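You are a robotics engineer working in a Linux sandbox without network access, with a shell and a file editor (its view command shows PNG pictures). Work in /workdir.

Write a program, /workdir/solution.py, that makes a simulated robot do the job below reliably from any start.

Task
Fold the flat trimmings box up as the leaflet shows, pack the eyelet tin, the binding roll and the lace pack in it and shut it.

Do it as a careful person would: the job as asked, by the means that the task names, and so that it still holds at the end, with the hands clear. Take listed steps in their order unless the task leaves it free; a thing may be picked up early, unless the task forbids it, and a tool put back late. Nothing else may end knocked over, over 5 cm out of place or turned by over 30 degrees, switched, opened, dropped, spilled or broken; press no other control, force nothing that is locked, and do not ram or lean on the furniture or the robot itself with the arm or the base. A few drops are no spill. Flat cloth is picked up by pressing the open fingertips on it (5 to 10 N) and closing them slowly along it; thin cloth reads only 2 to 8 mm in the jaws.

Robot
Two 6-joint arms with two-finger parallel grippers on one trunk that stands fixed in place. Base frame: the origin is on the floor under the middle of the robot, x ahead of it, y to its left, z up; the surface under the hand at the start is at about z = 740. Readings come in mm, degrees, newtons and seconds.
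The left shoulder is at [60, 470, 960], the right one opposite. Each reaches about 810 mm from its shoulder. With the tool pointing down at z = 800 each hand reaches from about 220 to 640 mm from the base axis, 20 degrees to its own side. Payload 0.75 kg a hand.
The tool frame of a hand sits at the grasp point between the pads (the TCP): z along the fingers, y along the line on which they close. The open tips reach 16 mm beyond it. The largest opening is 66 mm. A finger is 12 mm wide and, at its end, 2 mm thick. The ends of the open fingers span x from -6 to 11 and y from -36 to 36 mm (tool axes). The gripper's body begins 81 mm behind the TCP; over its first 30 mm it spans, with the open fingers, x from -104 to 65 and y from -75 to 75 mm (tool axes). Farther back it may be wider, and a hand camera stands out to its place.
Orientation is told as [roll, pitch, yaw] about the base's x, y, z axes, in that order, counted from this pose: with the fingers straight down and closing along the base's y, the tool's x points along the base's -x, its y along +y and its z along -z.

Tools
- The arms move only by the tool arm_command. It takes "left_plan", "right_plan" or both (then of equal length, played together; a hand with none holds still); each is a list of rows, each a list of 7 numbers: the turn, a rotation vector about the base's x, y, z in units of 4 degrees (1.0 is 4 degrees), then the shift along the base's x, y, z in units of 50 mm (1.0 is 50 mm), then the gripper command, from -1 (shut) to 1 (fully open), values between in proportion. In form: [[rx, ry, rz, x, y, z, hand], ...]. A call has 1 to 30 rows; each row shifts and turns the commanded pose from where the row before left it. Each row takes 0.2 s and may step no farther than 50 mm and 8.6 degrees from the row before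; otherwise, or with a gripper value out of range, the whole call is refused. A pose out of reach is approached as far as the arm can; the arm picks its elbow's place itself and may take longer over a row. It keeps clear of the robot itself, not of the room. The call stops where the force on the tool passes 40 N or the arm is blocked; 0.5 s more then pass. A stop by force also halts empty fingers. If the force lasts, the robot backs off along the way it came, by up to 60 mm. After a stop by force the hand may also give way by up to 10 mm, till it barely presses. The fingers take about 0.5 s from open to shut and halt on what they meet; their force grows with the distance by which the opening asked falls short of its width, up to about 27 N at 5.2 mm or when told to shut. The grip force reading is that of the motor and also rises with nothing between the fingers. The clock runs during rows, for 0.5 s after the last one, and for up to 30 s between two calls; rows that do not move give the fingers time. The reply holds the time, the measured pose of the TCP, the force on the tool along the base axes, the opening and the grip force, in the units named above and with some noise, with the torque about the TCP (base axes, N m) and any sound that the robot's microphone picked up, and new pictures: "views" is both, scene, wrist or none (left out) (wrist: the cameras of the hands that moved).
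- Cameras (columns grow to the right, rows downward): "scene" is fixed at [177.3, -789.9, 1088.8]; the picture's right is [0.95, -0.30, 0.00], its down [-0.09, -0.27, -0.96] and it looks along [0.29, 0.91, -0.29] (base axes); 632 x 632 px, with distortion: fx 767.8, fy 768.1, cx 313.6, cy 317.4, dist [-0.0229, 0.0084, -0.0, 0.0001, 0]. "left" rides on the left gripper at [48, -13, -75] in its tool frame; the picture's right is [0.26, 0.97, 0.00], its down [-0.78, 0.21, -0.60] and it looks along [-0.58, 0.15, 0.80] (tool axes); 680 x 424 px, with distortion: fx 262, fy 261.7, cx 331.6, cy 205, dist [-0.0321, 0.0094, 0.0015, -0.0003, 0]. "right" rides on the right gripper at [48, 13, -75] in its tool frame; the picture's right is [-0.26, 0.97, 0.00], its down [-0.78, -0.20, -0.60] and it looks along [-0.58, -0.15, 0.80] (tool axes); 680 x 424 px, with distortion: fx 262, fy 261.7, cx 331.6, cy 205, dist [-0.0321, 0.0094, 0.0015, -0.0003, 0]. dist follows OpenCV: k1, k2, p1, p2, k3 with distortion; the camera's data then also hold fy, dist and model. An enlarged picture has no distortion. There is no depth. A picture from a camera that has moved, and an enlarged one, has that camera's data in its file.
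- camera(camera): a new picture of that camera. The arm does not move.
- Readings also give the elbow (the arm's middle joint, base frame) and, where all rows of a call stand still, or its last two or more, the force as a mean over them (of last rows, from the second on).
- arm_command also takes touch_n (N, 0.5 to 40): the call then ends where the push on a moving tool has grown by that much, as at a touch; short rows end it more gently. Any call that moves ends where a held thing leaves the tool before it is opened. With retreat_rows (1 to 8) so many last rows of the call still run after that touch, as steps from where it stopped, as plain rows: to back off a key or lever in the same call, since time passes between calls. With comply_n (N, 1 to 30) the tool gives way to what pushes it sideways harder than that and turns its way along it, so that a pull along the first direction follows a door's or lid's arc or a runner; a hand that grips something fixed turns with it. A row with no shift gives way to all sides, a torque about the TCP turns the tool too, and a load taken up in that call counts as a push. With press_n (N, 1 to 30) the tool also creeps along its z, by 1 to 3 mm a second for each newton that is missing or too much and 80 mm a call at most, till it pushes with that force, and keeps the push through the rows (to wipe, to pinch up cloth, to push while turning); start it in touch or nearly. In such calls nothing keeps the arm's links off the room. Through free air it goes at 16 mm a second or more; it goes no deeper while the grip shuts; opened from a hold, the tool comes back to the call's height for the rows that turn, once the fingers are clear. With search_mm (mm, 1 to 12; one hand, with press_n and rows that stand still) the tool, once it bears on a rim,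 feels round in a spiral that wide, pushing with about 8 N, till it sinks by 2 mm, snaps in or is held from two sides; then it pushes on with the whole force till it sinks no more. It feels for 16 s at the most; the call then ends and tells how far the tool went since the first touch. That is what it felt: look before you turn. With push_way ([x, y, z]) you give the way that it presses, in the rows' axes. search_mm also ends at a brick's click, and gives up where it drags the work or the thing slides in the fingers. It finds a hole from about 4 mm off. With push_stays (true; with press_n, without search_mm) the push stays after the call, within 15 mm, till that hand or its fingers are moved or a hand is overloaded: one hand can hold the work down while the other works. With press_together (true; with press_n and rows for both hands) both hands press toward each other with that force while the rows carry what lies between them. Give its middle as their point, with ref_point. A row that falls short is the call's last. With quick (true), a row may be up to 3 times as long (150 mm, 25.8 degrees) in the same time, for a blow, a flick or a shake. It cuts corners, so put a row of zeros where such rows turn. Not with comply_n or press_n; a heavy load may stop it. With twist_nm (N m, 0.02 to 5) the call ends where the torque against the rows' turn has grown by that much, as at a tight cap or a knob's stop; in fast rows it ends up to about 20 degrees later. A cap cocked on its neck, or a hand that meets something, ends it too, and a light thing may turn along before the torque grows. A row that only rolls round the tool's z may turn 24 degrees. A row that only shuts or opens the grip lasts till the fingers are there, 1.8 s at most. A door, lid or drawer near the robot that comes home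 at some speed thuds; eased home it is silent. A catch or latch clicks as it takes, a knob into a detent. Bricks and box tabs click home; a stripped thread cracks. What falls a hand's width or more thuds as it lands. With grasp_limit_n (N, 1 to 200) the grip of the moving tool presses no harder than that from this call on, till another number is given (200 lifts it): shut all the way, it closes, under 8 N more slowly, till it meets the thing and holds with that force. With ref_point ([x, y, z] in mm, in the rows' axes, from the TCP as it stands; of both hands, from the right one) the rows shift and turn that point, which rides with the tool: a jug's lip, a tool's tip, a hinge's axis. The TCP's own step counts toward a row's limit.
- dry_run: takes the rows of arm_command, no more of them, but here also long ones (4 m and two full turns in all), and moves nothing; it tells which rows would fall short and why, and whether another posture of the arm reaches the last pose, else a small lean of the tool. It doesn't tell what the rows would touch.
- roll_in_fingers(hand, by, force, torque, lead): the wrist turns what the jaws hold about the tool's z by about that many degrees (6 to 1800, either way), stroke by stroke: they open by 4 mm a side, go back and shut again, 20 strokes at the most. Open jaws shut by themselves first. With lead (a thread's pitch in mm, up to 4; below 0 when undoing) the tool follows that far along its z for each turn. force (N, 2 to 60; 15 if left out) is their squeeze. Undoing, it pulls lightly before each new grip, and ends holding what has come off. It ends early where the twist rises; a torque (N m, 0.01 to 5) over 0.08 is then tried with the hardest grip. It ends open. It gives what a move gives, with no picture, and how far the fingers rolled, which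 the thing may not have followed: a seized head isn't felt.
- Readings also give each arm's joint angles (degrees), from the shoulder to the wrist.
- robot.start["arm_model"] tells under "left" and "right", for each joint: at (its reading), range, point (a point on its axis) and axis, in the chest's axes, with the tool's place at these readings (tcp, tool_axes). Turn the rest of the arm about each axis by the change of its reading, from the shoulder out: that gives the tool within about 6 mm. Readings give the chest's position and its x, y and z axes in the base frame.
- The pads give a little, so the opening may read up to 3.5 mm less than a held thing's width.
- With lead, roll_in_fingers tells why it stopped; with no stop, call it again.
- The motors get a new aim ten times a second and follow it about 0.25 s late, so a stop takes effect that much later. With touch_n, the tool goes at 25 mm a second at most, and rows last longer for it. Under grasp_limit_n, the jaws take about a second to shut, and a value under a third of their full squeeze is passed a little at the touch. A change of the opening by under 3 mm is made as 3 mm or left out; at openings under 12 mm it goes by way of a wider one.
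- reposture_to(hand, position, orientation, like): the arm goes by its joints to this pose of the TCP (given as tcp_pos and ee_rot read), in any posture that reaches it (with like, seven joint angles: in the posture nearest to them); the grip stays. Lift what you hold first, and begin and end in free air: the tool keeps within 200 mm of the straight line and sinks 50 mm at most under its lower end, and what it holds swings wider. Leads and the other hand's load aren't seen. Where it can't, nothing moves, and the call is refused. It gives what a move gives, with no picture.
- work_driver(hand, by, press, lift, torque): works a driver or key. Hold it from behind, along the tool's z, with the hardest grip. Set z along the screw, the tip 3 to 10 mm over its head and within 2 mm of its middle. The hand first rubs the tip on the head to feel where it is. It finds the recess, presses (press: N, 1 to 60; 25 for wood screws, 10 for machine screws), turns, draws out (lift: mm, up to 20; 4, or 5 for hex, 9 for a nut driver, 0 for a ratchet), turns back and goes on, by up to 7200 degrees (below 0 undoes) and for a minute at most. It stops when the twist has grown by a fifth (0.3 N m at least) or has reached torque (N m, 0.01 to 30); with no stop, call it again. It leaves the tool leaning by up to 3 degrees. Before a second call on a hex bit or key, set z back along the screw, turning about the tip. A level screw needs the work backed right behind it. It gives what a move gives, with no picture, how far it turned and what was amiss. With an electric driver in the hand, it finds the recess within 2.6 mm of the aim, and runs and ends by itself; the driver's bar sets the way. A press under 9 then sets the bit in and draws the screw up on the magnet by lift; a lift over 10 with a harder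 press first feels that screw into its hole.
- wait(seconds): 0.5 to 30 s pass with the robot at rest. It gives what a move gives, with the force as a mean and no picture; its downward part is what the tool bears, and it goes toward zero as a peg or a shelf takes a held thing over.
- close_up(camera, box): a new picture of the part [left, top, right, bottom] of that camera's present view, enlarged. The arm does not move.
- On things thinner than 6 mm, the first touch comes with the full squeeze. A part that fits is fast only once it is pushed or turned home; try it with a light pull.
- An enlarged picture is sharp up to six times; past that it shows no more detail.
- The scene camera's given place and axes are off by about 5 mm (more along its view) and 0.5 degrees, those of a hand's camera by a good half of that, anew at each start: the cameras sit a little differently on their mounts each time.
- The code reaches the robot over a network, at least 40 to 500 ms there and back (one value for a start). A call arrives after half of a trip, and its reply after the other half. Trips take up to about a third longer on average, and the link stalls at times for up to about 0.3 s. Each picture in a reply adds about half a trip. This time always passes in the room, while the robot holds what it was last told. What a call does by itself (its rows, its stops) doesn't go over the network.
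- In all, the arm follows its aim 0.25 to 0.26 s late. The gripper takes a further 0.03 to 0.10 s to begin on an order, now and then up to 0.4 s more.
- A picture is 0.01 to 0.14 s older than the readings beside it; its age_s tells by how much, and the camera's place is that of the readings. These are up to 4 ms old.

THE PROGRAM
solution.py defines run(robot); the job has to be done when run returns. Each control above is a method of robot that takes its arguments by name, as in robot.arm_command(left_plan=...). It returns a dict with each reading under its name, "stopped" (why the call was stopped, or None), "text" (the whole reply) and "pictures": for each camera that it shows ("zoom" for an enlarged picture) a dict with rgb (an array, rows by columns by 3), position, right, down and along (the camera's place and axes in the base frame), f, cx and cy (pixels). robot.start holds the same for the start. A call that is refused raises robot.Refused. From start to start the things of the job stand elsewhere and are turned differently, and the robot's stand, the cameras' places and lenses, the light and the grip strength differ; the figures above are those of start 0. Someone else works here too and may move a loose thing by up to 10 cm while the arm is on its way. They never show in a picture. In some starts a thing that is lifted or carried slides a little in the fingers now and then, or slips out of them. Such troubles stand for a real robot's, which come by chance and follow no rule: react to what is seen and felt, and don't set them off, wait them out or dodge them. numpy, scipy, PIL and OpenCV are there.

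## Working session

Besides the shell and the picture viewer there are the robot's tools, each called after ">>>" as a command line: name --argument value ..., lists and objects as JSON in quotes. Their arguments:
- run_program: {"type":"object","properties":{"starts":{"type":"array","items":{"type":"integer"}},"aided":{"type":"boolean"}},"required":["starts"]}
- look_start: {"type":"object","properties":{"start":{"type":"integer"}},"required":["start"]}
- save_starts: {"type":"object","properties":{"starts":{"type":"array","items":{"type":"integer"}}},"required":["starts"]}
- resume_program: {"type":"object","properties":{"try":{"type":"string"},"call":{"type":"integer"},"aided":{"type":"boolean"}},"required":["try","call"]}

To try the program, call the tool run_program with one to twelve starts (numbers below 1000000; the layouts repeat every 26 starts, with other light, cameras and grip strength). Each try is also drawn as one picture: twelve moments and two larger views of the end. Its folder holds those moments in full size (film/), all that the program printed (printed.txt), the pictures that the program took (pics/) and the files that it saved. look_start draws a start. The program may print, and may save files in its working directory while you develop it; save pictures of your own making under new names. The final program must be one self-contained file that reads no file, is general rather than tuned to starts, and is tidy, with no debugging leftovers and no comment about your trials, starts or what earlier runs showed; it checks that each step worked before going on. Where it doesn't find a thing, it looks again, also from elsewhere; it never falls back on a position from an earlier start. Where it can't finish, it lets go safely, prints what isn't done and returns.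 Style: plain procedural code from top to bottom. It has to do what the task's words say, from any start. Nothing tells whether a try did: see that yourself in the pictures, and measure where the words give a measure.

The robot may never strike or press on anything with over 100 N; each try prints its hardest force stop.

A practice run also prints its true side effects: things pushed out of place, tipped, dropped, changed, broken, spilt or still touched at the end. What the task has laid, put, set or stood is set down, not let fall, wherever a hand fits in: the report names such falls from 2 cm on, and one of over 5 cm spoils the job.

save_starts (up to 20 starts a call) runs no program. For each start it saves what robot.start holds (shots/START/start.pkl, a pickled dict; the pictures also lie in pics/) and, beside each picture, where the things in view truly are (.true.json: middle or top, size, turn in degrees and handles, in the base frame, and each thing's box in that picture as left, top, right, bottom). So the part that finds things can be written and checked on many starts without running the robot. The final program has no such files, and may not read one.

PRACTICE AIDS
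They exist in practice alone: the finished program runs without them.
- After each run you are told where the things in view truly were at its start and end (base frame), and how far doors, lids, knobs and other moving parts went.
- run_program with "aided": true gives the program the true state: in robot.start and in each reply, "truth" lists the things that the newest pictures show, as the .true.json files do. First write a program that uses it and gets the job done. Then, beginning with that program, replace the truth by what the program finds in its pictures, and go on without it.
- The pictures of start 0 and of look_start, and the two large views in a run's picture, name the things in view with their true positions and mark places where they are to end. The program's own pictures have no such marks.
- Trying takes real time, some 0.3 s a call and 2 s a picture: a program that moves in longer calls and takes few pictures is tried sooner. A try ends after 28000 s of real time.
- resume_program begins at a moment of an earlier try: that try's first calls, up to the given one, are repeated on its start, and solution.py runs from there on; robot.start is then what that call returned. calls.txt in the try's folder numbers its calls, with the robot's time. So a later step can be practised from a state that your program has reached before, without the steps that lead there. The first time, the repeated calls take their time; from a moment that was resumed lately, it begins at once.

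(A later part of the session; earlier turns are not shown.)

```bash
cd /workdir && sed -n 1,620p solution.py
```

```text
"""Folds the flat trimmings box, packs the tin, the roll and the lace pack in it and shuts it.

Lengths are in mm, angles in degrees, forces in N. The box frame has its origin on the table under the
middle of the floor panel, u across the box (away from the robot), v toward the lid and z up.
"""
import contextlib
from types import SimpleNamespace

import cv2
import numpy as np
from numpy.linalg import norm
from scipy import ndimage
from scipy.spatial import KDTree
from scipy.spatial.transform import Rotation

S = SimpleNamespace()  # all that is known about the robot and the work


class Trouble(Exception):
    """A step can't go on as planned."""


# ---------------------------------------------------------------- geometry

UP = np.array([0.0, 0.0, 1.0])
ZERO = np.zeros(3)


def sin(a):
    return np.sin(np.radians(a))


def cos(a):
    return np.cos(np.radians(a))


def unit(v):
    return np.asarray(v, float) / norm(v)


def azimuth(d):
    return np.degrees(np.arctan2(d[1], d[0]))


def wrap(a):
    return (a + 180) % 360 - 180


def turn(x, y, z):
    """Rotation matrix of a rotation vector."""
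    return cv2.Rodrigues(np.radians([x, y, z]))[0]


def turn_between(A, B):
    """Rotation vector that takes orientation A to B."""
    return np.degrees(cv2.Rodrigues(B @ A.T)[0][:, 0])


def rx(a):
    return turn(a, 0, 0)


def ry(a):
    return turn(0, a, 0)


def rz(a):
    return turn(0, 0, a)


def swing(e, a):
    """The level direction e raised by the angle a."""
    return cos(a) * e + sin(a) * UP


def keyframe(table, k):
    """Row k of a table, interpolated between whole numbers."""
    return [np.interp(k, range(len(table)), column) for column in zip(*table)]


# ---------------------------------------------------------------- the arms

HANDS = ("left", "right")
SIDE = {"left": 1, "right": -1}
OTHER = {"left": "right", "right": "left"}
DOWNWARD = np.diag([-1.0, 1.0, -1.0])  # tool axes at orientation [0, 0, 0]
FLANGE = np.array([[0, 0, 1.0], [0, 1, 0], [-1, 0, 0]])
TIP = np.array([2.5, 0, 16])  # between the fingertips, in the tool frame
UPPER_ARM = np.array([59.55, 0, 300])
FOREARM, WRIST = 300.0, 199.7
LOWEST = np.array([-170, -100, 0, -175, 8, -174.0])
HIGHEST = np.array([170, 69, 175, 175, 125, 174.0])
SERVO = np.radians([55, 250, 250, 40, 90, 40.0])  # joint stiffness, N m a degree


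def shoulder(h):
    return np.array([60, 470 * SIDE[h], 960.0])


def forward(h, q):
    """TCP and tool axes at the joint angles q."""
    base = rz(q[0])
    fore = base @ ry(q[1] + q[2] - 90)
    R = fore @ rx(q[3]) @ ry(q[4]) @ rx(q[5]) @ FLANGE
    return shoulder(h) + base @ ry(q[1]) @ UPPER_ARM + FOREARM * fore[:, 0] + WRIST * R[:, 2], R


def inverse(h, tcp, R):
    """Joint angles of a TCP pose; out of reach, the shoulder joint comes out past its end."""
    w = tcp - WRIST * R[:, 2] - shoulder(h)
    upper, d = norm(UPPER_ARM), min(norm(w), 605)
    rise = np.degrees(np.arcsin(w[2] / norm(w)))
    at_shoulder = np.degrees(np.arccos((upper**2 + d**2 - FOREARM**2) / (2 * upper * d)))
    at_wrist = np.degrees(np.arccos((FOREARM**2 + d**2 - upper**2) / (2 * FOREARM * d)))
    q2 = azimuth(UPPER_ARM[::2]) - rise - at_shoulder
    M = (rz(azimuth(w)) @ ry(at_wrist - rise)).T @ R @ FLANGE.T
    return np.array([azimuth(w), q2 + (norm(w) - d) * 9, at_wrist - rise + 90 - q2, azimuth([-M[2, 0], M[1, 0]]),
                     np.degrees(np.arccos(np.clip(M[0, 0], -1, 1))), azimuth([M[0, 2], M[0, 1]])])


def read_tool(h):
    """TCP and tool axes as they are read."""
    return np.array(S.reply[h + "_tcp_pos"]), Rotation.from_euler("xyz", S.reply[h + "_ee_rot"], degrees=True).as_matrix() @ DOWNWARD


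def read_joints(h):
    return inverse(h, *read_tool(h))


def opening(h):
    return S.reply[h + "_finger_gap"]


def tip_at(h, q):
    """True place of the fingertips and the tool axes when the joints read q."""
    tcp, R = forward(h, q + S.est[h + " joints"])
    return tcp + R @ TIP, R


def joints_for(h, p, R):
    """What the joints read when the fingertips truly are at p."""
    return inverse(h, p - R @ TIP, R) - S.est[h + " joints"]


def pose(h):
    return tip_at(h, read_joints(h))


def finger(h, e):
    """Inner edge of the fingertip on the side of e."""
    p, R = pose(h)
    return p + R[:, 1] * np.sign(R[:, 1] @ e) * opening(h) / 2


def between(c, R, e, gap):
    """Where the middle of the tips is when the fingertip on the side of e is at c."""
    return c - R[:, 1] * np.sign(R[:, 1] @ e) * gap / 2


def statics(h, q):
    """Lever arms of a force at the tip, and how far weight and friction leave each joint off its command."""
    base = rz(q[0])
    fore = base @ ry(q[1] + q[2] - 90)
    tcp, R = forward(h, q)
    top = shoulder(h)
    elbow = top + base @ ry(q[1]) @ UPPER_ARM
    wrist = elbow + FOREARM * fore[:, 0]
    axes = np.array([UP, base[:, 1], base[:, 1], fore[:, 0], (fore @ rx(q[3]))[:, 1], R[:, 2]])
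    points = np.array([top + base @ ry(q[1]) @ [20, 0, 210], elbow + 170 * fore[:, 0],
                       wrist + R @ [-10, 0, 80], tcp + R @ TIP])
    levers = np.cross(axes, points[:, None] - np.array([top, top, elbow, wrist, wrist, wrist])) / 1000
    weight = -9.81 * (levers[:3, :, 2] * [[0, 0.8, 0, 0, 0, 0], [0, 0.6, 0.6, 0, 0, 0], [1] * 6]).sum(0)
    sag = weight * [0, 0.125, 0.125, 0.6, 0.45, 1.0]
    return levers[3], sag, np.array([0.1, 0.15 + 0.083 * abs(weight[1]), 0.43, 0.17, 0.2, 0.15])


def softness(h):
    """How far the tip gives for each newton, as a matrix."""
    levers = statics(h, read_joints(h))[0]
    return 1000 * levers.T @ np.diag(np.radians(1 / SERVO)) @ levers


def grip(e, lean, t, along=0, flip=1):
    """Tool axes that close along e, the body leaning toward e by lean and toward t by along.

    The camera is on the side of t unless flip is -1."""
    z = -(cos(along) * swing(e, 90 - lean) + sin(along) * t)
    y = swing(e, -lean)
    y = y * np.sign(np.cross(y, z) @ t) * flip
    return np.array([np.cross(y, z), y, z]).T


def reaching(h, p, roll=0):
    """Tool axes that point down at p, leaning toward the shoulder as far as the reach asks for."""
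    d = p - shoulder(h)
    return rz(azimuth(d)) @ ry(-np.clip((norm(d[:2]) - 430) / 6.5, 0, 45)) @ rz(roll) @ DOWNWARD


def corner_rise(R):
    """How far the lowest corner of a shut fingertip lies under the middle of its end."""
    return 6 * abs(R[2, 0]) + 2 * abs(R[2, 1])


# ---------------------------------------------------------------- moving

def call(name, **arguments):
    try:
        reply = getattr(S.robot, name)(**arguments)
    except S.robot.Refused as refusal:
        raise Trouble(f"{name} was refused: {refusal}")
    if "left_tcp_pos" in reply:
        S.reply = reply
    S.clicks += sum(line.count("click") for line in reply["text"].split("\n") if "heard" in line)
    return reply


def command_joints(h, q):
    """Brings the hand to a commanded pose that is known exactly."""
    tcp, R = forward(h, q)
    tcp, angles = np.round(tcp), np.round(Rotation.from_matrix(R @ DOWNWARD).as_euler("xyz", degrees=True))
    S.command[h] = inverse(h, tcp, Rotation.from_euler("xyz", angles, degrees=True).as_matrix() @ DOWNWARD)
    as_read = S.command[h] * [-SIDE[h], 1, 1, -SIDE[h], 1, -SIDE[h]]  # the left arm counts its turning joints the other way
    call("reposture_to", hand=h, position=list(tcp), orientation=list(angles), like=list(np.insert(as_read, 2, 0)))
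    S.goal[h], S.bias[h] = [*pose(h), ZERO], np.zeros(6)
    S.lost.discard(h)


def go(paths, step=25, swivel=6, **options):
    """Moves hands together along paths of (tip, axes, opening, force); what is left out or None stays.

    The joints are soft, so each command lies beyond its aim by their sag, friction and load."""
    rows, q, lag = {h: [] for h in paths}, {}, {}
    for h in paths:
        q[h] = read_joints(h)
        levers, sag, play = statics(h, q[h])
        lag[h] = np.clip((S.command[h] - S.bias[h] + sag - q[h] - levers @ S.goal[h][2] / SERVO) / play, -1, 1)
    command, goal, gap = dict(S.command), dict(S.goal), dict(S.gap)
    for points in zip(*paths.values()):
        start = dict(goal)
        for h, point in zip(paths, points):
            given = (*point, None, None, None, None)
            p, R, gap[h], force = [old if new is None else new for old, new in zip((*goal[h][:2], gap[h], goal[h][2]), given)]
            goal[h] = [p, R, force]
        turns = {h: turn_between(start[h][1], goal[h][1]) for h in paths}
        count = max(1, *[int(np.ceil(max(norm(goal[h][0] - start[h][0]) / step, norm(turns[h]) / swivel,
                                         norm(goal[h][2] - start[h][2]) / 6))) for h in paths])
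        for k in range(1, count + 1):
            shift = {}
            for h in paths:
                (p0, R0, f0), (p1, _, f1), t = start[h], goal[h], k / count
                aim, force = joints_for(h, p0 + (p1 - p0) * t, turn(*turns[h] * t) @ R0), f0 + (f1 - f0) * t
                if force[2] < -3.5:
                    before = joints_for(h, p0 + (p1 - p0) * (k - 1) / count, turn(*turns[h] * (k - 1) / count) @ R0)
                    lag[h] = np.clip((aim - before) / 0.12, -1, 1)
                else:
                    lag[h] = np.clip(lag[h] + (aim - q[h]) / 0.12, -1, 1)
                levers, sag, play = statics(h, aim)
                new = aim - sag + play * lag[h] + levers @ force / SERVO + S.bias[h]
                if (new < LOWEST).any() or (new > HIGHEST).any() or abs(new - command[h]).max() > 90:
                    raise Trouble(f"the {h} hand can't reach that")
                (a, Ra), (b, Rb) = forward(h, command[h]), forward(h, new)
                shift[h] = np.r_[turn_between(Ra, Rb) / 4, (b - a) / 50]
                q[h], command[h] = aim, new
            parts = max(int(max(norm(d[:3]) / 2.1, norm(d[3:]) / 0.98)) + 1 for d in shift.values())
            for h in paths:
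                rows[h] += [[*map(float, shift[h] / parts), float(np.clip(gap[h] / 33 - 1, -1, 1))]] * parts
    S.command, S.goal, S.gap = command, goal, gap
    for i in range(0, len(rows[h]), 30):
        reply = call("arm_command", views="none", **{h + "_plan": rows[h][i:i + 30] for h in paths}, **options)
        short = [f"{key}: {reply[key]}" for key in reply if "out of reach" in key]
        if reply["stopped"] or short:
            for h in HANDS if reply["stopped"] else paths:
                q = read_joints(h)
                S.command[h], S.goal[h], S.bias[h] = q - statics(h, q)[1], [*pose(h), ZERO], np.zeros(6)
                S.lost.add(h)
            if S.held or "held thing" not in (reply["stopped"] or ""):
                raise Trouble(reply["stopped"] or short[0])
            go({h: [(*goal[h][:2], None, goal[h][2])] for h in HANDS}, step, swivel, **options)  # card has only slid off a finger
            break


def move(h, *path, **options):
    go({h: path}, **options)


def pushing(force):
    """A point of a path that changes only the force."""
    return None, None, None, force


def fingers(gap):
    """A point of a path that changes only the opening."""
    return None, None, gap


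STAY = ()


def correct(h):
    """Takes most of the hand's present miss into its next commands."""
    S.bias[h] = S.bias[h] + 0.6 * (joints_for(h, *S.goal[h][:2]) - read_joints(h))


def settle(h, rounds=2):
    for _ in range(rounds):
        if norm(S.goal[h][0] - pose(h)[0]) < 1.2:
            break
        correct(h)
        move(h, STAY)


def glide(h, p):
    """Creeps to p through free air, correcting the miss on the way."""
    start = S.goal[h][0]
    count = int(norm(p - start) / 6) + 1
    for k in range(1, count + 1):
        correct(h)
        move(h, (start + (p - start) * k / count,), step=3)


def follow(h, path):
    """Leads the tip along a path of (tip, axes, opening, force), pushing up to 6 N harder where it lags in v and z."""
    extra, plane = ZERO, np.array([way(0, 1), UP])
    for p, R, gap, force in path:
        move(h, (p, R, gap, force + extra), step=5, swivel=4)
        lag = plane @ (p - pose(h)[0])
        extra = extra + 0.7 * plane.T @ np.linalg.solve(plane @ softness(h) @ plane.T, lag)
        extra = extra * min(1, 6 / norm(extra))
        if abs(lag[0]) > 22 or abs(lag[1]) > 12:
            raise Trouble("the card has jammed")


def crank(h, place, angles, push=1.0, growth=0.02, most=9):
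    """Swings a panel through the angles; place(angle) gives the tip, the tool axes and the way of pushing."""
    last = angles[0]
    for angle in angles:
        p, R, n = place(angle)
        push, last = push + growth * (angle - last), angle
        for _ in range(3):
            move(h, (p, R, None, push * n), step=5)
            miss = p - pose(h)[0]
            lag = miss @ n
            if norm(miss - lag * n) > 22:
                raise Trouble("the finger has been pushed aside")
            push = np.clip(push + 0.7 * lag / (n @ softness(h) @ n), 0, most)
            if lag < 7:
                break
        else:
            if angle < angles[-1] - 30:
                raise Trouble("the panel doesn't give way")
            break
    return push


# ---------------------------------------------------------------- the box

TABLE = 740.0
CARD = 2.9
NEAR, FAR = -1, 1
WHICH = {NEAR: "near ", FAR: "far "}


def cut_blank():
    """Each panel's parent, the middle of its hinge, its outward direction and its outline on the flat blank."""
    def both(*half):
        return [*half, *[(-u, v) for u, v in reversed(half)]]

    panels = {
        "floor": (None, (0, 0), (0, 1), both((91.5, -69), (91.5, 69))),
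        "front wall": ("floor", (0, -69), (0, -1), both((91.7, -112.1), (91.7, -69))),
        "wall top": ("front wall", (0, -112.1), (0, -1), both((88.3, -118.8), (88.5, -112.1))),
        "inner wall": ("wall top", (0, -118.8), (0, -1), both((85.3, -160), (88, -118.8))),
        "back wall": ("floor", (0, 69), (0, 1), both((91.7, 69), (91.7, 112.1))),
        "lid": ("back wall", (0, 112.1), (0, 1), both((87, 112.1), (87, 240.2))),
        "flap": ("lid", (0, 240.2), (0, 1), both((81.8, 240.2), (70.2, 274.8))),
    }
    for s, which in WHICH.items():
        for name, parent, hinge, out, outline in (
            ("side", which + "side", (91.5, 0), (1, 0), [(91.5, -65.7), (134.7, -65.7), (134.7, 65.7), (91.5, 65.7)]),
            ("back ear", which + "side", (113, 65.7), (0, 1),
             [(95, 65.7), (132.6, 65.7), (132.6, 95.6), (122.6, 114.8), (95, 114.8)]),
            ("front ear", which + "side", (113, -65.7), (0, -1),
             [(94.8, -122), (122.5, -122), (132.5, -103.2), (132.5, -65.7), (94.8, -65.7)]),
            ("wing", "lid", (87, 180), (1, 0),
             [(87, 118), (95.3, 119.1), (106.1, 129.5), (115.9, 143.5), (122.2, 158.4), (122.2, 219.4), (87, 232.7)]),
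        ):
            mirrored = [(s * u, v) for u, v in outline][::s]
            panels[which + name] = ("floor" if name == "side" else parent, (s * hinge[0], hinge[1]), (s * out[0], out[1]), mirrored)
    return {name: SimpleNamespace(parent=parent, hinge=np.array([*hinge, CARD / 2]), out=np.array([*out, 0.0]),
                                  outline=np.array(outline, float),
                                  width=((np.array(outline) - hinge) @ out).max())
            for name, (parent, hinge, out, outline) in panels.items()}


PANELS = cut_blank()
FOLDS = [name for name in PANELS if name != "floor"]


def box_axes(box):
    """The box frame; it is mirrored when the lid lies to the right, so that both cases are worked alike."""
    return rz(box[2]) @ np.diag([S.mirror, 1, 1])


def way(u, v, z=0):
    return box_axes(S.est["box"]) @ [u, v, z]


def at(u, v, z=0):
    return np.array([*S.est["box"][:2], TABLE]) + way(u, v, z)


def in_box(p):
    return (p - at(0, 0)) @ box_axes(S.est["box"])


def angle(name):
    return S.est[name][0]


def frames(est):
    """For each panel the rotation and shift that take a point of the flat blank to its place in the room."""
    placed = {"floor": (box_axes(est["box"]), np.array([*est["box"][:2], TABLE]))}
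    for name in FOLDS:
        panel = PANELS[name]
        (R, t), fold = placed[panel.parent], turn(*est[name][0] * np.array([panel.out[1], -panel.out[0], 0]))
        placed[name] = R @ fold, t + R @ (panel.hinge - fold @ panel.hinge)
    return placed


def cover(step):
    """Points spread over the faces and rims of each panel."""
    points = {}
    for name, panel in PANELS.items():
        outline = panel.outline.astype(np.float32)
        low, high = outline.min(0), outline.max(0)
        grid = [(u, v) for u in np.arange(low[0] + step / 2, high[0], step) for v in np.arange(low[1] + step / 2, high[1], step)
                if cv2.pointPolygonTest(outline, (float(u), float(v)), False) > 0]
        for a, b in zip(outline, np.roll(outline, -1, 0)):
            grid += list(np.linspace(a, b, int(norm(b - a) / step) + 2)[:-1])
        points[name] = np.c_[grid, np.full(len(grid), CARD / 2)]
    return points


COVER, FINE_COVER = cover(18), cover(5)


def box_points(points=COVER):
    return np.concatenate([points[name] @ R.T + t for name, (R, t) in frames(S.est).items()])


# ---------------------------------------------------------------- keeping clear

TRUNK = 183, 836  # x of its front and z of its top
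FINGER_BALLS = np.array([(2.5, 2, 12, 5), (0, 7, -10, 11), (-4, 12, -35, 17), (-6, 15, -62, 20)])
BODY_BALLS = np.array([(0, y, -95, 23) for y in (-56, -28, 0, 28, 56)] + [
    (-80, 0, -112, 31), (-40, 0, -128, 18), (0, 0, -135, 34), (0, 0, -170, 32), (0, 0, -200, 30)])


def balls(h, p, R, gap):
    """Spheres (x, y, z, radius) that hold the hand and forearm; the first eight are the fingers."""
    opened = FINGER_BALLS + [0, gap / 2, 0, 0]
    hand = np.r_[opened, opened * [1, -1, 1, 1], BODY_BALLS, [(50, -13 * SIDE[h], -80, 20)]]
    hand[:, :3] = (hand[:, :3] - TIP) @ R.T + p
    q = joints_for(h, p, R)
    elbow, wrist = shoulder(h) + rz(q[0]) @ ry(min(q[1], 90)) @ UPPER_ARM, hand[-2, :3]
    return np.r_[hand, [np.r_[wrist + (elbow - wrist) * t, 28] for t in (0.15, 0.3, 0.5, 0.7)]]


def apart(A, B):
    """Least distance between spheres A and the spheres or points B."""
    return (norm(A[:, None, :3] - B[:, :3], axis=2) - A[:, 3:] - (B[:, 3] if B.shape[1] > 3 else 0)).min()


NOBODY = np.zeros((1, 4))


def other_balls(h):
    return balls(OTHER[h], *S.goal[OTHER[h]][:2], S.gap[OTHER[h]])


def room(h, p, R, gap=0, other=None):
    """How comfortably a pose lies within the joints' ranges and clear of the other hand, the table and the trunk.

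    The elbow is to stay well bent: on a stretched arm the joints' friction reads as a force that stops the hand."""
    q, mine = joints_for(h, p, R), balls(h, p, R, gap)
    if other is None and OTHER[h] not in S.idle:
        other = other_balls(h)
    x, _, z = (mine[8:, :3] - mine[8:, 3:]).T
    return min(65 - q[1], (q[2] - 48) / 4, q[4] - 17, 120 - q[4], 166 - abs(q[5]), 166 - abs(q[3]), z.min() - TABLE - 20,
               np.maximum(x - TRUNK[0], z - TRUNK[1]).min(), 99 if other is None else (apart(mine, other) - 8) / 2)


def room_along(h, poses, other=None):
    """The least room at a row of poses, between which the wrist must not have to unwind."""
    rolls = [joints_for(h, *pose[:2])[5] for pose in poses]
    return min(150 - abs(np.diff(rolls)).max(), *[room(h, *pose, other=other) for pose in poses])


def choose(options, score, enough=4, purpose=None):
    """The first of the options that scores enough, or else the best; a way already tried for the purpose counts less."""
    best, tried = None, S.tried.setdefault(purpose, []) if purpose else []
    for option in options:
        value = min(score(*option), enough) - 1.5 * tried.count(option[0])
        if best is None or value > best[0]:
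            best = value, option
        if value >= enough:
            break
    tried.append(best[1][0])
    return best[1]


def home(h):
    return np.array([380, 330 * SIDE[h], 950.0])


def travel(h, p, R, gap=None, height=830):
    """Goes up, over by the joints and down to p, clear of the other hand and the box."""
    def raised(p, R, z):
        p = np.r_[p[:2], max(p[2], z)]
        while (q := joints_for(h, p, R))[1] > 64 or q[2] < 58:
            p = p + 6 * unit(shoulder(h) - p + R[:, 2] * WRIST)
        return p

    S.idle.discard(h)
    if OTHER[h] in S.idle and min(apart(balls(h, x, R, 66), other_balls(h)) for x in (p, raised(p, R, height))) < 60:
        travel(OTHER[h], home(OTHER[h]), reaching(OTHER[h], home(OTHER[h])), height=930)
        S.idle.add(OTHER[h])
    if h in S.lost:
        p0, R0 = pose(h)
        move(h, (raised(p0, R0, height), R0, None, ZERO), step=15)
        command_joints(h, joints_for(h, S.goal[h][0] + 10 * UP, R0))
    p0, R0, _ = S.goal[h]
    S.bias[h] = np.zeros(6)
    gap = S.gap[h] if gap is None else gap
    other, box, best = other_balls(h), box_points(), None
    at_home = joints_for(h, home(h), DOWNWARD)
    for back, lift in [(0, 0), (0.1, 0), (0, 40), (0.2, 0), (0.2, 50), (0.4, 0), (0, 90), (0.4, 90), (0.7, 0), (0.7, 110), (1, 110)]:
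        ends = [joints_for(h, raised(x, X, height + lift), X) for x, X in ((p0, R0), (p, R))]
        stops = [ends[0], *[q + back * (at_home - q) * [1, 1, 1, 0, 0, 0] for q in ends], ends[1]]
        path = [tip_at(h, ends[0])]
        for a, b in zip(stops, stops[1:]):
            path += [tip_at(h, q) for q in np.linspace(a, b, int(np.ceil(abs(b - a).max() / 10)) + 1)[1:]]
        spheres = [balls(h, *x, max(gap, S.gap[h])) for x in path]
        free = [apart(x, other) for x in spheres]
        score = min(min(free) - min(25, free[0] - 2, free[-1] - 2), min(apart(x, box) for x in spheres) - 15,
                    min(x[0][2] for x in path) - height + 15)
        if best is None or score > best[0]:
            best = score, path, min(free)
        if score >= 0:
            break
    score, path, free = best
    if min(free, apart(balls(h, p, R, gap), other)) < 0:
        raise Trouble("the hands would meet")
    move(h, (*path[0], None, ZERO), *[(*x, gap) for x in path[1:]], (p, R, gap), STAY, STAY, step=35, swivel=8)


# ---------------------------------------------------------------- pictures

def picture_axes(picture):
    return np.array([picture["right"], picture["down"], picture["along"]], float)


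def tints(rgb):
    """Brightness, warmth (red against blue) and greenness; the last two don't change with shading."""
    image = cv2.GaussianBlur(rgb.astype(np.float32), (0, 0), 0.6) + 4
    red, green, blue = np.log(image).transpose(2, 0, 1)
    return image.mean(2), red - blue, green - (red + blue) / 2


def learn_camera(camera, picture):
    """Notes a camera's lens, its mount and its colour cast, which the pale table shows."""
    light, warmth, green = tints(picture["rgb"])
    bright = light > 0.7 * np.percentile(light, 95)
    pale = bright & (abs(warmth - np.percentile(warmth[bright], 20)) < 0.06)
    lens = SimpleNamespace(picture=picture, light=np.median(light[pale]), warmth=np.median(warmth[pale]), green=np.median(green[pale]))
    if camera in HANDS:
        tcp, R = read_tool(camera)
        lens.offset, lens.axes = (picture["position"] - tcp) @ R, picture_axes(picture) @ R
    S.lens[camera] = lens


def camera_pose(view, est):
    error = est[view.camera + " camera"]
    if view.camera == "scene":
        return view.picture["position"] + error[:3], picture_axes(view.picture) @ turn(*error[3:])
    tcp, R = forward(view.camera, view.joints + est[view.camera + " joints"])
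    lens = S.lens[view.camera]
    return tcp + R @ (lens.offset + error[:3]), lens.axes @ turn(*error[3:]) @ R.T


def project(picture, eye, axes, points):
    q = (points - eye) @ axes.T
    x, y = q[..., 0] / np.maximum(q[..., 2], 1), q[..., 1] / np.maximum(q[..., 2], 1)
    if picture.get("dist") is not None:
        k1, k2, p1, p2 = picture["dist"][:4]
        r = np.minimum(x * x + y * y, 4)
        k = 1 + k1 * r + k2 * r * r
        x, y = x * k + 2 * p1 * x * y + p2 * (r + 2 * x * x), y * k + p1 * (r + 2 * y * y) + 2 * p2 * x * y
    return np.stack([picture["f"] * x + picture["cx"], picture.get("fy", picture["f"]) * y + picture["cy"]], -1)


def sample(image, xy, outside=0):
    xy = np.clip(xy, -9, 9999).astype(np.float32)
    return cv2.remap(image, xy[..., 0], xy[..., 1], cv2.INTER_LINEAR, borderValue=outside)


def disc(size):
    return cv2.getStructuringElement(cv2.MORPH_ELLIPSE, (int(size) // 2 * 2 + 1,) * 2)


def study(camera, picture):
    """A picture with its maps: card, dark cut edges, and what hides the card (the robot and the things)."""
    lens = S.lens[camera]
    view = SimpleNamespace(camera=camera, picture=picture)
    if camera in HANDS:
        R = picture_axes(picture).T @ lens.axes
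        view.joints = inverse(camera, picture["position"] - R @ lens.offset, R)
    view.scale = picture["f"] / norm(picture["position"] - at(0, 0))
    light, warmth, green = tints(picture["rgb"])
    view.light, view.warmth, view.green = light / lens.light, warmth - lens.warmth, green - lens.green
```

>>> run_program --starts '[105,106,108,109,110,111,113,114,120,121,126,138]' --aided false

```text
start 105: the program ran to its end; ended at 1762 s after 876 calls; force stops 0; side effects: none; picture: runs/112_start105/film.png
truly, at the start (base frame, mm): flat trimmings box middle [468.0, 48.0, 741.0], turned -175.0 degrees; eyelet tin middle [398.0, 343.0, 748.0], turned -143.0 degrees; flat trimmings box inside top [468.0, 47.0, 743.0], turned -175.0 degrees; binding roll middle [467.0, 263.0, 748.0], turned -171.0 degrees; lace pack middle [529.0, -277.0, 748.0], turned 28.0 degrees; flat trimmings box right lid wing middle [380.0, -138.0, 741.0], turned to 0.0 degrees (shut 90.0, open 0.0); flat trimmings box right back ear middle [363.0, -50.0, 741.0], turned to 0.0 degrees (shut 90.0, open 0.0); flat trimmings box right side middle [355.0, 39.0, 741.0], turned to 0.0 degrees (shut 90.0, open 0.0); flat trimmings box lid middle [482.0, -127.0, 741.0], turned to -0.0 degrees (shut 90.0, open 0.0); flat trimmings box back wall middle [476.0, -42.0, 741.0], turned to -0.0 degrees (shut 90.0, open 0.0); flat trimmings box lid flap middle [489.0, -208.0, 741.0], turned to 0.0 degrees (shut 90.0, open 0.0); flat trimmings box right front ear middle [348.0, 132.0, 741.0], turned to -0.0 degrees (shut 90.0, open 0.0); flat trimmings box inner wall middle [457.0, 188.0, 741.0], turned to 0.0 degrees (shut 90.0, open 0.0); flat trimmings box wall top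 middle [459.0, 164.0, 741.0], turned to -0.0 degrees (shut 90.0, open 0.0); flat trimmings box front wall middle [461.0, 139.0, 741.0], turned to -0.0 degrees (shut 90.0, open 0.0); flat trimmings box left lid wing middle [585.0, -122.0, 741.0], turned to 0.0 degrees (shut 90.0, open 0.0)
truly, at the end (base frame, mm): flat trimmings box middle [424.0, 32.0, 741.0], turned 150.0 degrees; eyelet tin middle [476.0, 19.0, 751.0], turned -146.0 degrees; flat trimmings box inside top [423.0, 30.0, 743.0], turned 150.0 degrees; binding roll middle [395.0, 72.0, 751.0], turned -169.0 degrees; lace pack middle [418.0, 21.0, 751.0], turned 61.0 degrees; flat trimmings box wall top middle [457.0, 89.0, 785.0], turned to 84.7 degrees (shut 90.0, open 0.0); flat trimmings box left back ear middle [449.0, -59.0, 763.0], turned to 89.4 degrees (shut 90.0, open 0.0); flat trimmings box back wall middle [389.0, -29.0, 763.0], turned to 87.0 degrees (shut 90.0, open 0.0); flat trimmings box front wall middle [459.0, 92.0, 763.0], turned to 89.3 degrees (shut 90.0, open 0.0); flat trimmings box inner wall middle [455.0, 85.0, 764.0], turned to 94.3 degrees (shut 90.0, open 0.0); flat trimmings box right lid wing middle [348.0, 71.0, 770.0], turned to 96.5 degrees (shut 90.0, open 0.0); flat trimmings box right side middle [345.0, 77.0, 763.0], turned to 90.1 degrees (shut 90.0, open 0.0); flat trimmings box lid middle [420.0, 25.0, 786.0], turned to 92.1 degrees (shut 90.0, open 0.0); flat trimmings box left lid wing middle [496.0, -15.0, 770.0], turned to 95.6 degrees (shut 90.0, open 0.0); flat trimmings box left side middle [503.0, -14.0, 763.0], turned to 90.6 degrees (shut 90.0, open 0.0); leaflet middle [724.0, -6.0, 873.0], turned -87.0 degrees
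truly, parts that move: flat trimmings box right lid wing turns from 90 (shut) to 0 (open) degrees: 0 at the start, 0 to 165.7 on the way, 96.5 at the end; flat trimmings box right back ear turns from 90 (shut) to 0 (open) degrees: 0 at the start, -34 to 156.5 on the way, 90.1 at the end; flat trimmings box right side turns from 90 (shut) to 0 (open) degrees: 0 at the start, 0 to 148 on the way, 90.1 at the end; flat trimmings box lid turns from 90 (shut) to 0 (open) degrees: -0 at the start, -0.3 to 92.3 on the way, 92.1 at the end; flat trimmings box back wall turns from 90 (shut) to 0 (open) degrees: -0 at the start, -0.4 to 90.6 on the way, 87 at the end; flat trimmings box lid flap turns from 90 (shut) to 0 (open) degrees: 0 at the start, 0 to 132.1 on the way, 87.2 at the end; flat trimmings box right front ear turns from 90 (shut) to 0 (open) degrees: -0 at the start, -34 to 150.3 on the way, 89.5 at the end; flat trimmings box inner wall turns from 90 (shut) to 0 (open) degrees: 0 at the start, -5.8 to 110 on the way, 94.3 at the end
pack the eyelet tin: stopped in row 5 (left hand): the held thing left the tool; the commanded pose is now the measured one
The box is folded, packed and shut.

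start 106: the program ran to its end; ended at 1475 s after 764 calls; force stops 0; side effects: none; picture: runs/112_start106/film.png
truly, at the start (base frame, mm): flat trimmings box middle [368.0, 9.0, 741.0], turned 159.0 degrees; eyelet tin middle [617.0, 252.0, 748.0], turned -89.0 degrees; flat trimmings box inside top [368.0, 7.0, 743.0], turned 159.0 degrees; binding roll middle [412.0, 291.0, 748.0], turned 39.0 degrees; lace pack middle [406.0, -317.0, 748.0], turned -149.0 degrees; flat trimmings box back wall middle [336.0, -76.0, 741.0], turned to -0.0 degrees (shut 90.0, open 0.0); flat trimmings box lid middle [305.0, -156.0, 741.0], turned to -0.0 degrees (shut 90.0, open 0.0); flat trimmings box right front ear middle [296.0, 136.0, 741.0], turned to -0.0 degrees (shut 90.0, open 0.0); flat trimmings box inner wall middle [419.0, 139.0, 741.0], turned to 0.0 degrees (shut 90.0, open 0.0); flat trimmings box left back ear middle [441.0, -116.0, 741.0], turned to 0.0 degrees (shut 90.0, open 0.0); flat trimmings box right back ear middle [230.0, -35.0, 741.0], turned to 0.0 degrees (shut 90.0, open 0.0); flat trimmings box wall top middle [410.0, 116.0, 741.0], turned to -0.0 degrees (shut 90.0, open 0.0); flat trimmings box left lid wing middle [400.0, -196.0, 741.0], turned to 0.0 degrees (shut 90.0, open 0.0); flat trimmings box right lid wing middle [208.0, -121.0, 741.0], turned to 0.0 degrees (shut 90.0, open 0.0); flat trimmings box front wall middle [401.0, 93.0, 741.0], turned to -0.0 degrees (shut 90.0, open 0.0); flat trimmings box left side middle [474.0, -32.0, 741.0], turned to 0.0 degrees (shut 90.0, open 0.0)
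truly, at the end (base frame, mm): flat trimmings box middle [420.0, 40.0, 741.0], turned 149.0 degrees; eyelet tin middle [470.0, 28.0, 751.0], turned -109.0 degrees; flat trimmings box inside top [419.0, 39.0, 743.0], turned 149.0 degrees; binding roll middle [391.0, 77.0, 751.0], turned 37.0 degrees; flat trimmings box right front ear middle [399.0, 130.0, 763.0], turned to 89.5 degrees (shut 90.0, open 0.0); flat trimmings box wall top middle [454.0, 97.0, 785.0], turned to 85.6 degrees (shut 90.0, open 0.0); flat trimmings box left back ear middle [443.0, -51.0, 763.0], turned to 89.4 degrees (shut 90.0, open 0.0); flat trimmings box back wall middle [384.0, -20.0, 763.0], turned to 87.3 degrees (shut 90.0, open 0.0); flat trimmings box front wall middle [456.0, 100.0, 763.0], turned to 89.3 degrees (shut 90.0, open 0.0); flat trimmings box inner wall middle [452.0, 93.0, 764.0], turned to 93.4 degrees (shut 90.0, open 0.0); flat trimmings box right side middle [342.0, 88.0, 763.0], turned to 89.7 degrees (shut 90.0, open 0.0); flat trimmings box right lid wing middle [344.0, 80.0, 765.0], turned to 95.4 degrees (shut 90.0, open 0.0); flat trimmings box lid middle [416.0, 34.0, 781.0], turned to 95.6 degrees (shut 90.0, open 0.0); flat trimmings box left lid wing middle [490.0, -8.0, 765.0], turned to 95.9 degrees (shut 90.0, open 0.0); flat trimmings box left side middle [498.0, -7.0, 763.0], turned to 90.3 degrees (shut 90.0, open 0.0); flat trimmings box right back ear middle [328.0, 19.0, 763.0], turned to 89.5 degrees (shut 90.0, open 0.0)
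truly, parts that move: flat trimmings box back wall turns from 90 (shut) to 0 (open) degrees: -0 at the start, -0.3 to 90.7 on the way, 87.3 at the end; flat trimmings box lid turns from 90 (shut) to 0 (open) degrees: -0 at the start, -0.4 to 95.6 on the way, 95.6 at the end; flat trimmings box right front ear turns from 90 (shut) to 0 (open) degrees: -0 at the start, -29.2 to 149.6 on the way, 89.5 at the end; flat trimmings box inner wall turns from 90 (shut) to 0 (open) degrees: 0 at the start, -4 to 109.3 on the way, 93.4 at the end; flat trimmings box left back ear turns from 90 (shut) to 0 (open) degrees: 0 at the start, -69.3 to 160.6 on the way, 89.4 at the end; flat trimmings box right back ear turns from 90 (shut) to 0 (open) degrees: 0 at the start, -29.1 to 147.9 on the way, 89.5 at the end; flat trimmings box wall top turns from 90 (shut) to 0 (open) degrees: -0 at the start, -0 to 105.3 on the way, 85.6 at the end; flat trimmings box left lid wing turns from 90 (shut) to 0 (open) degrees: 0 at the start, 0 to 165.9 on the way, 95.9 at the end
The box is folded, packed and shut.

start 108: the program ran to its end; ended at 1662 s after 829 calls; force stops 0; side effects: none; picture: runs/112_start108/film.png
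truly, at the start (base frame, mm): flat trimmings box middle [416.0, 110.0, 741.0], turned -150.0 degrees; eyelet tin middle [353.0, 347.0, 748.0], turned -18.0 degrees; flat trimmings box inside top [417.0, 109.0, 743.0], turned -150.0 degrees; binding roll middle [553.0, 292.0, 748.0], turned -115.0 degrees; lace pack middle [410.0, -364.0, 748.0], turned -176.0 degrees; flat trimmings box wall top middle [359.0, 211.0, 741.0], turned to -0.0 degrees (shut 90.0, open 0.0); flat trimmings box inner wall middle [347.0, 232.0, 741.0], turned to 0.0 degrees (shut 90.0, open 0.0); flat trimmings box right back ear middle [363.0, -24.0, 741.0], turned to 0.0 degrees (shut 90.0, open 0.0); flat trimmings box front wall middle [371.0, 189.0, 741.0], turned to -0.0 degrees (shut 90.0, open 0.0); flat trimmings box right lid wing middle [415.0, -96.0, 741.0], turned to 0.0 degrees (shut 90.0, open 0.0); flat trimmings box right side middle [318.0, 54.0, 741.0], turned to 0.0 degrees (shut 90.0, open 0.0); flat trimmings box right front ear middle [272.0, 135.0, 741.0], turned to -0.0 degrees (shut 90.0, open 0.0); flat trimmings box left front ear middle [468.0, 247.0, 741.0], turned to -0.0 degrees (shut 90.0, open 0.0); flat trimmings box back wall middle [461.0, 31.0, 741.0], turned to -0.0 degrees (shut 90.0, open 0.0); flat trimmings box lid middle [504.0, -43.0, 741.0], turned to 0.0 degrees (shut 90.0, open 0.0); flat trimmings box left side middle [515.0, 166.0, 741.0], turned to 0.0 degrees (shut 90.0, open 0.0)
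truly, at the end (base frame, mm): flat trimmings box middle [415.0, 32.0, 741.0], turned 150.0 degrees; flat trimmings box inside top [414.0, 30.0, 743.0], turned 150.0 degrees; binding roll middle [384.0, 74.0, 751.0], turned -116.0 degrees; lace pack middle [409.0, 20.0, 751.0], turned -120.0 degrees; flat trimmings box wall top middle [448.0, 89.0, 785.0], turned to 84.9 degrees (shut 90.0, open 0.0); flat trimmings box back wall middle [380.0, -29.0, 763.0], turned to 87.0 degrees (shut 90.0, open 0.0); flat trimmings box lid flap middle [444.0, 82.0, 770.0], turned to 87.3 degrees (shut 90.0, open 0.0); flat trimmings box front wall middle [450.0, 92.0, 763.0], turned to 89.3 degrees (shut 90.0, open 0.0); flat trimmings box inner wall middle [446.0, 86.0, 764.0], turned to 94.1 degrees (shut 90.0, open 0.0); flat trimmings box right lid wing middle [339.0, 71.0, 770.0], turned to 94.6 degrees (shut 90.0, open 0.0); flat trimmings box right side middle [336.0, 77.0, 763.0], turned to 89.3 degrees (shut 90.0, open 0.0); flat trimmings box lid middle [412.0, 25.0, 786.0], turned to 92.0 degrees (shut 90.0, open 0.0); flat trimmings box left lid wing middle [487.0, -15.0, 770.0], turned to 96.6 degrees (shut 90.0, open 0.0); flat trimmings box left side middle [494.0, -14.0, 763.0], turned to 90.5 degrees (shut 90.0, open 0.0); leaflet middle [775.0, -78.0, 873.0], turned -104.0 degrees
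truly, parts that move: flat trimmings box wall top turns from 90 (shut) to 0 (open) degrees: -0 at the start, -0 to 98.2 on the way, 84.9 at the end; flat trimmings box inner wall turns from 90 (shut) to 0 (open) degrees: 0 at the start, -4.8 to 109.3 on the way, 94.1 at the end; flat trimmings box right back ear turns from 90 (shut) to 0 (open) degrees: 0 at the start, -27.8 to 152 on the way, 89.3 at the end; flat trimmings box front wall turns from 90 (shut) to 0 (open) degrees: -0 at the start, -1.3 to 90.9 on the way, 89.3 at the end; flat trimmings box right lid wing turns from 90 (shut) to 0 (open) degrees: 0 at the start, 0 to 164.3 on the way, 94.6 at the end; flat trimmings box right side turns from 90 (shut) to 0 (open) degrees: 0 at the start, 0 to 146 on the way, 89.3 at the end; flat trimmings box right front ear turns from 90 (shut) to 0 (open) degrees: -0 at the start, -27.8 to 150.4 on the way, 89.5 at the end; flat trimmings box left front ear turns from 90 (shut) to 0 (open) degrees: -0 at the start, -72.4 to 145.5 on the way, 89.6 at the end
The box is folded, packed and shut.

start 109: the program ran to its end; ended at 1463 s after 833 calls; force stops 0; side effects: none; picture: runs/112_start109/film.png
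truly, at the start (base frame, mm): flat trimmings box middle [447.0, 36.0, 741.0], turned -164.0 degrees; eyelet tin middle [424.0, 238.0, 748.0], turned 51.0 degrees; flat trimmings box inside top [447.0, 34.0, 743.0], turned -164.0 degrees; binding roll middle [542.0, 286.0, 748.0], turned 19.0 degrees; lace pack middle [494.0, -308.0, 748.0], turned 47.0 degrees; flat trimmings box right back ear middle [363.0, -82.0, 741.0], turned to 0.0 degrees (shut 90.0, open 0.0); flat trimmings box inner wall middle [409.0, 170.0, 741.0], turned to 0.0 degrees (shut 90.0, open 0.0); flat trimmings box right lid wing middle [396.0, -165.0, 741.0], turned to 0.0 degrees (shut 90.0, open 0.0); flat trimmings box wall top middle [415.0, 147.0, 741.0], turned to -0.0 degrees (shut 90.0, open 0.0); flat trimmings box right side middle [338.0, 5.0, 741.0], turned to 0.0 degrees (shut 90.0, open 0.0); flat trimmings box front wall middle [422.0, 123.0, 741.0], turned to -0.0 degrees (shut 90.0, open 0.0); flat trimmings box back wall middle [471.0, -52.0, 741.0], turned to -0.0 degrees (shut 90.0, open 0.0); flat trimmings box left front ear middle [530.0, 156.0, 741.0], turned to -0.0 degrees (shut 90.0, open 0.0); flat trimmings box lid middle [495.0, -134.0, 741.0], turned to -0.0 degrees (shut 90.0, open 0.0); flat trimmings box right front ear middle [313.0, 94.0, 741.0], turned to -0.0 degrees (shut 90.0, open 0.0); flat trimmings box lid flap middle [517.0, -212.0, 741.0], turned to 0.0 degrees (shut 90.0, open 0.0)
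truly, at the end (base frame, mm): flat trimmings box middle [430.0, 35.0, 741.0], turned 149.0 degrees; eyelet tin middle [482.0, 26.0, 751.0], turned 19.0 degrees; flat trimmings box inside top [429.0, 34.0, 743.0], turned 149.0 degrees; binding roll middle [401.0, 75.0, 751.0], turned 18.0 degrees; lace pack middle [423.0, 22.0, 751.0], turned -114.0 degrees; flat trimmings box left back ear middle [453.0, -56.0, 763.0], turned to 89.5 degrees (shut 90.0, open 0.0); flat trimmings box wall top middle [465.0, 92.0, 785.0], turned to 87.8 degrees (shut 90.0, open 0.0); flat trimmings box back wall middle [394.0, -24.0, 763.0], turned to 89.0 degrees (shut 90.0, open 0.0); flat trimmings box front wall middle [466.0, 94.0, 763.0], turned to 89.3 degrees (shut 90.0, open 0.0); flat trimmings box inner wall middle [463.0, 88.0, 764.0], turned to 91.2 degrees (shut 90.0, open 0.0); flat trimmings box right side middle [352.0, 83.0, 763.0], turned to 89.4 degrees (shut 90.0, open 0.0); flat trimmings box right lid wing middle [355.0, 76.0, 766.0], turned to 94.7 degrees (shut 90.0, open 0.0); flat trimmings box lid middle [427.0, 30.0, 782.0], turned to 93.6 degrees (shut 90.0, open 0.0); flat trimmings box left lid wing middle [501.0, -12.0, 766.0], turned to 96.6 degrees (shut 90.0, open 0.0); flat trimmings box left side middle [508.0, -12.0, 763.0], turned to 90.3 degrees (shut 90.0, open 0.0); flat trimmings box right back ear middle [338.0, 14.0, 763.0], turned to 89.5 degrees (shut 90.0, open 0.0)
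truly, parts that move: flat trimmings box right back ear turns from 90 (shut) to 0 (open) degrees: 0 at the start, -25 to 152 on the way, 89.5 at the end; flat trimmings box inner wall turns from 90 (shut) to 0 (open) degrees: 0 at the start, -10.6 to 109.5 on the way, 91.2 at the end; flat trimmings box right lid wing turns from 90 (shut) to 0 (open) degrees: 0 at the start, 0 to 164.8 on the way, 94.7 at the end; flat trimmings box wall top turns from 90 (shut) to 0 (open) degrees: -0 at the start, -0 to 100.9 on the way, 87.8 at the end; flat trimmings box right side turns from 90 (shut) to 0 (open) degrees: 0 at the start, 0 to 145 on the way, 89.4 at the end; flat trimmings box front wall turns from 90 (shut) to 0 (open) degrees: -0 at the start, -0.2 to 90.9 on the way, 89.3 at the end; flat trimmings box back wall turns from 90 (shut) to 0 (open) degrees: -0 at the start, -0.5 to 90.6 on the way, 89 at the end; flat trimmings box left front ear turns from 90 (shut) to 0 (open) degrees: -0 at the start, -52.8 to 146.7 on the way, 89.6 at the end
The box is folded, packed and shut.

start 110: the program ran to its end; ended at 1592 s after 797 calls; force stops 1, the hardest at 40 N; side effects: none; picture: runs/112_start110/film.png
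truly, at the start (base frame, mm): flat trimmings box middle [407.0, 105.0, 741.0], turned 176.0 degrees; eyelet tin middle [625.0, 258.0, 748.0], turned -170.0 degrees; flat trimmings box inside top [407.0, 103.0, 743.0], turned 176.0 degrees; binding roll middle [557.0, 379.0, 748.0], turned -10.0 degrees; lace pack middle [448.0, -272.0, 748.0], turned -165.0 degrees; flat trimmings box right lid wing middle [293.0, -67.0, 741.0], turned to 0.0 degrees (shut 90.0, open 0.0); flat trimmings box right back ear middle [289.0, 22.0, 741.0], turned to 0.0 degrees (shut 90.0, open 0.0); flat trimmings box lid middle [396.0, -71.0, 741.0], turned to -0.0 degrees (shut 90.0, open 0.0); flat trimmings box back wall middle [401.0, 14.0, 741.0], turned to -0.0 degrees (shut 90.0, open 0.0); flat trimmings box right front ear middle [301.0, 205.0, 741.0], turned to -0.0 degrees (shut 90.0, open 0.0); flat trimmings box wall top middle [415.0, 220.0, 741.0], turned to -0.0 degrees (shut 90.0, open 0.0); flat trimmings box front wall middle [414.0, 195.0, 741.0], turned to -0.0 degrees (shut 90.0, open 0.0); flat trimmings box inner wall middle [417.0, 244.0, 741.0], turned to 0.0 degrees (shut 90.0, open 0.0); flat trimmings box right side middle [295.0, 112.0, 741.0], turned to 0.0 degrees (shut 90.0, open 0.0); flat trimmings box lid flap middle [390.0, -152.0, 741.0], turned to 0.0 degrees (shut 90.0, open 0.0); flat trimmings box left lid wing middle [498.0, -81.0, 741.0], turned to 0.0 degrees (shut 90.0, open 0.0)
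truly, at the end (base frame, mm): flat trimmings box middle [414.0, 33.0, 741.0], turned 150.0 degrees; flat trimmings box inside top [413.0, 31.0, 743.0], turned 150.0 degrees; binding roll middle [384.0, 74.0, 751.0], turned -24.0 degrees; flat trimmings box right front ear middle [391.0, 122.0, 763.0], turned to 89.5 degrees (shut 90.0, open 0.0); flat trimmings box wall top middle [447.0, 90.0, 784.0], turned to 91.3 degrees (shut 90.0, open 0.0); flat trimmings box left back ear middle [439.0, -58.0, 763.0], turned to 89.3 degrees (shut 90.0, open 0.0); flat trimmings box back wall middle [379.0, -28.0, 763.0], turned to 87.3 degrees (shut 90.0, open 0.0); flat trimmings box front wall middle [449.0, 93.0, 763.0], turned to 89.3 degrees (shut 90.0, open 0.0); flat trimmings box inner wall middle [445.0, 87.0, 763.0], turned to 87.8 degrees (shut 90.0, open 0.0); flat trimmings box lid flap middle [443.0, 83.0, 762.0], turned to 84.5 degrees (shut 90.0, open 0.0); flat trimmings box right side middle [335.0, 79.0, 763.0], turned to 89.6 degrees (shut 90.0, open 0.0); flat trimmings box right lid wing middle [338.0, 71.0, 766.0], turned to 97.7 degrees (shut 90.0, open 0.0); flat trimmings box lid middle [410.0, 27.0, 782.0], turned to 95.0 degrees (shut 90.0, open 0.0); flat trimmings box left lid wing middle [485.0, -14.0, 766.0], turned to 96.1 degrees (shut 90.0, open 0.0); flat trimmings box left side middle [493.0, -13.0, 763.0], turned to 89.6 degrees (shut 90.0, open 0.0); flat trimmings box left front ear middle [503.0, 57.0, 763.0], turned to 89.5 degrees (shut 90.0, open 0.0)
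truly, parts that move: flat trimmings box right lid wing turns from 90 (shut) to 0 (open) degrees: 0 at the start, 0 to 168.6 on the way, 97.7 at the end; flat trimmings box right back ear turns from 90 (shut) to 0 (open) degrees: 0 at the start, -26.7 to 152.2 on the way, 90.2 at the end; flat trimmings box lid turns from 90 (shut) to 0 (open) degrees: -0 at the start, -0.2 to 95.1 on the way, 95 at the end; flat trimmings box back wall turns from 90 (shut) to 0 (open) degrees: -0 at the start, -0.4 to 90.7 on the way, 87.3 at the end; flat trimmings box right front ear turns from 90 (shut) to 0 (open) degrees: -0 at the start, -26.7 to 151.8 on the way, 89.5 at the end; flat trimmings box wall top turns from 90 (shut) to 0 (open) degrees: -0 at the start, -0 to 103.4 on the way, 91.3 at the end; flat trimmings box front wall turns from 90 (shut) to 0 (open) degrees: -0 at the start, -0.2 to 90.8 on the way, 89.3 at the end; flat trimmings box inner wall turns from 90 (shut) to 0 (open) degrees: 0 at the start, -7.3 to 108.5 on the way, 87.8 at the end
fold the near side up: stopped in row 2 (left hand): the force on the tool passed its limit at 40 N (the readings are from after the stop); the commanded pose is now the measured one
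The box is folded, packed and shut.

start 111: the program ran to its end; ended at 1630 s after 768 calls; force stops 0; side effects: none; picture: runs/112_start111/film.png
truly, at the start (base frame, mm): flat trimmings box middle [485.0, -57.0, 741.0], turned 17.0 degrees; eyelet tin middle [415.0, 290.0, 748.0], turned -12.0 degrees; flat trimmings box inside top [485.0, -55.0, 743.0], turned 17.0 degrees; binding roll middle [636.0, 310.0, 748.0], turned -97.0 degrees; lace pack middle [358.0, -322.0, 748.0], turned 177.0 degrees; flat trimmings box left lid wing middle [334.0, 84.0, 741.0], turned to 0.0 degrees (shut 90.0, open 0.0); flat trimmings box lid flap middle [409.0, 189.0, 741.0], turned to 0.0 degrees (shut 90.0, open 0.0); flat trimmings box left side middle [377.0, -90.0, 741.0], turned to 0.0 degrees (shut 90.0, open 0.0); flat trimmings box lid middle [433.0, 112.0, 741.0], turned to 0.0 degrees (shut 90.0, open 0.0); flat trimmings box left front ear middle [405.0, -179.0, 741.0], turned to -0.0 degrees (shut 90.0, open 0.0); flat trimmings box left back ear middle [351.0, -4.0, 741.0], turned to 0.0 degrees (shut 90.0, open 0.0); flat trimmings box back wall middle [458.0, 30.0, 741.0], turned to -0.0 degrees (shut 90.0, open 0.0); flat trimmings box right lid wing middle [531.0, 145.0, 741.0], turned to 0.0 degrees (shut 90.0, open 0.0); flat trimmings box front wall middle [512.0, -143.0, 741.0], turned to -0.0 degrees (shut 90.0, open 0.0); flat trimmings box wall top middle [520.0, -167.0, 741.0], turned to -0.0 degrees (shut 90.0, open 0.0); flat trimmings box inner wall middle [527.0, -190.0, 741.0], turned to 0.0 degrees (shut 90.0, open 0.0)
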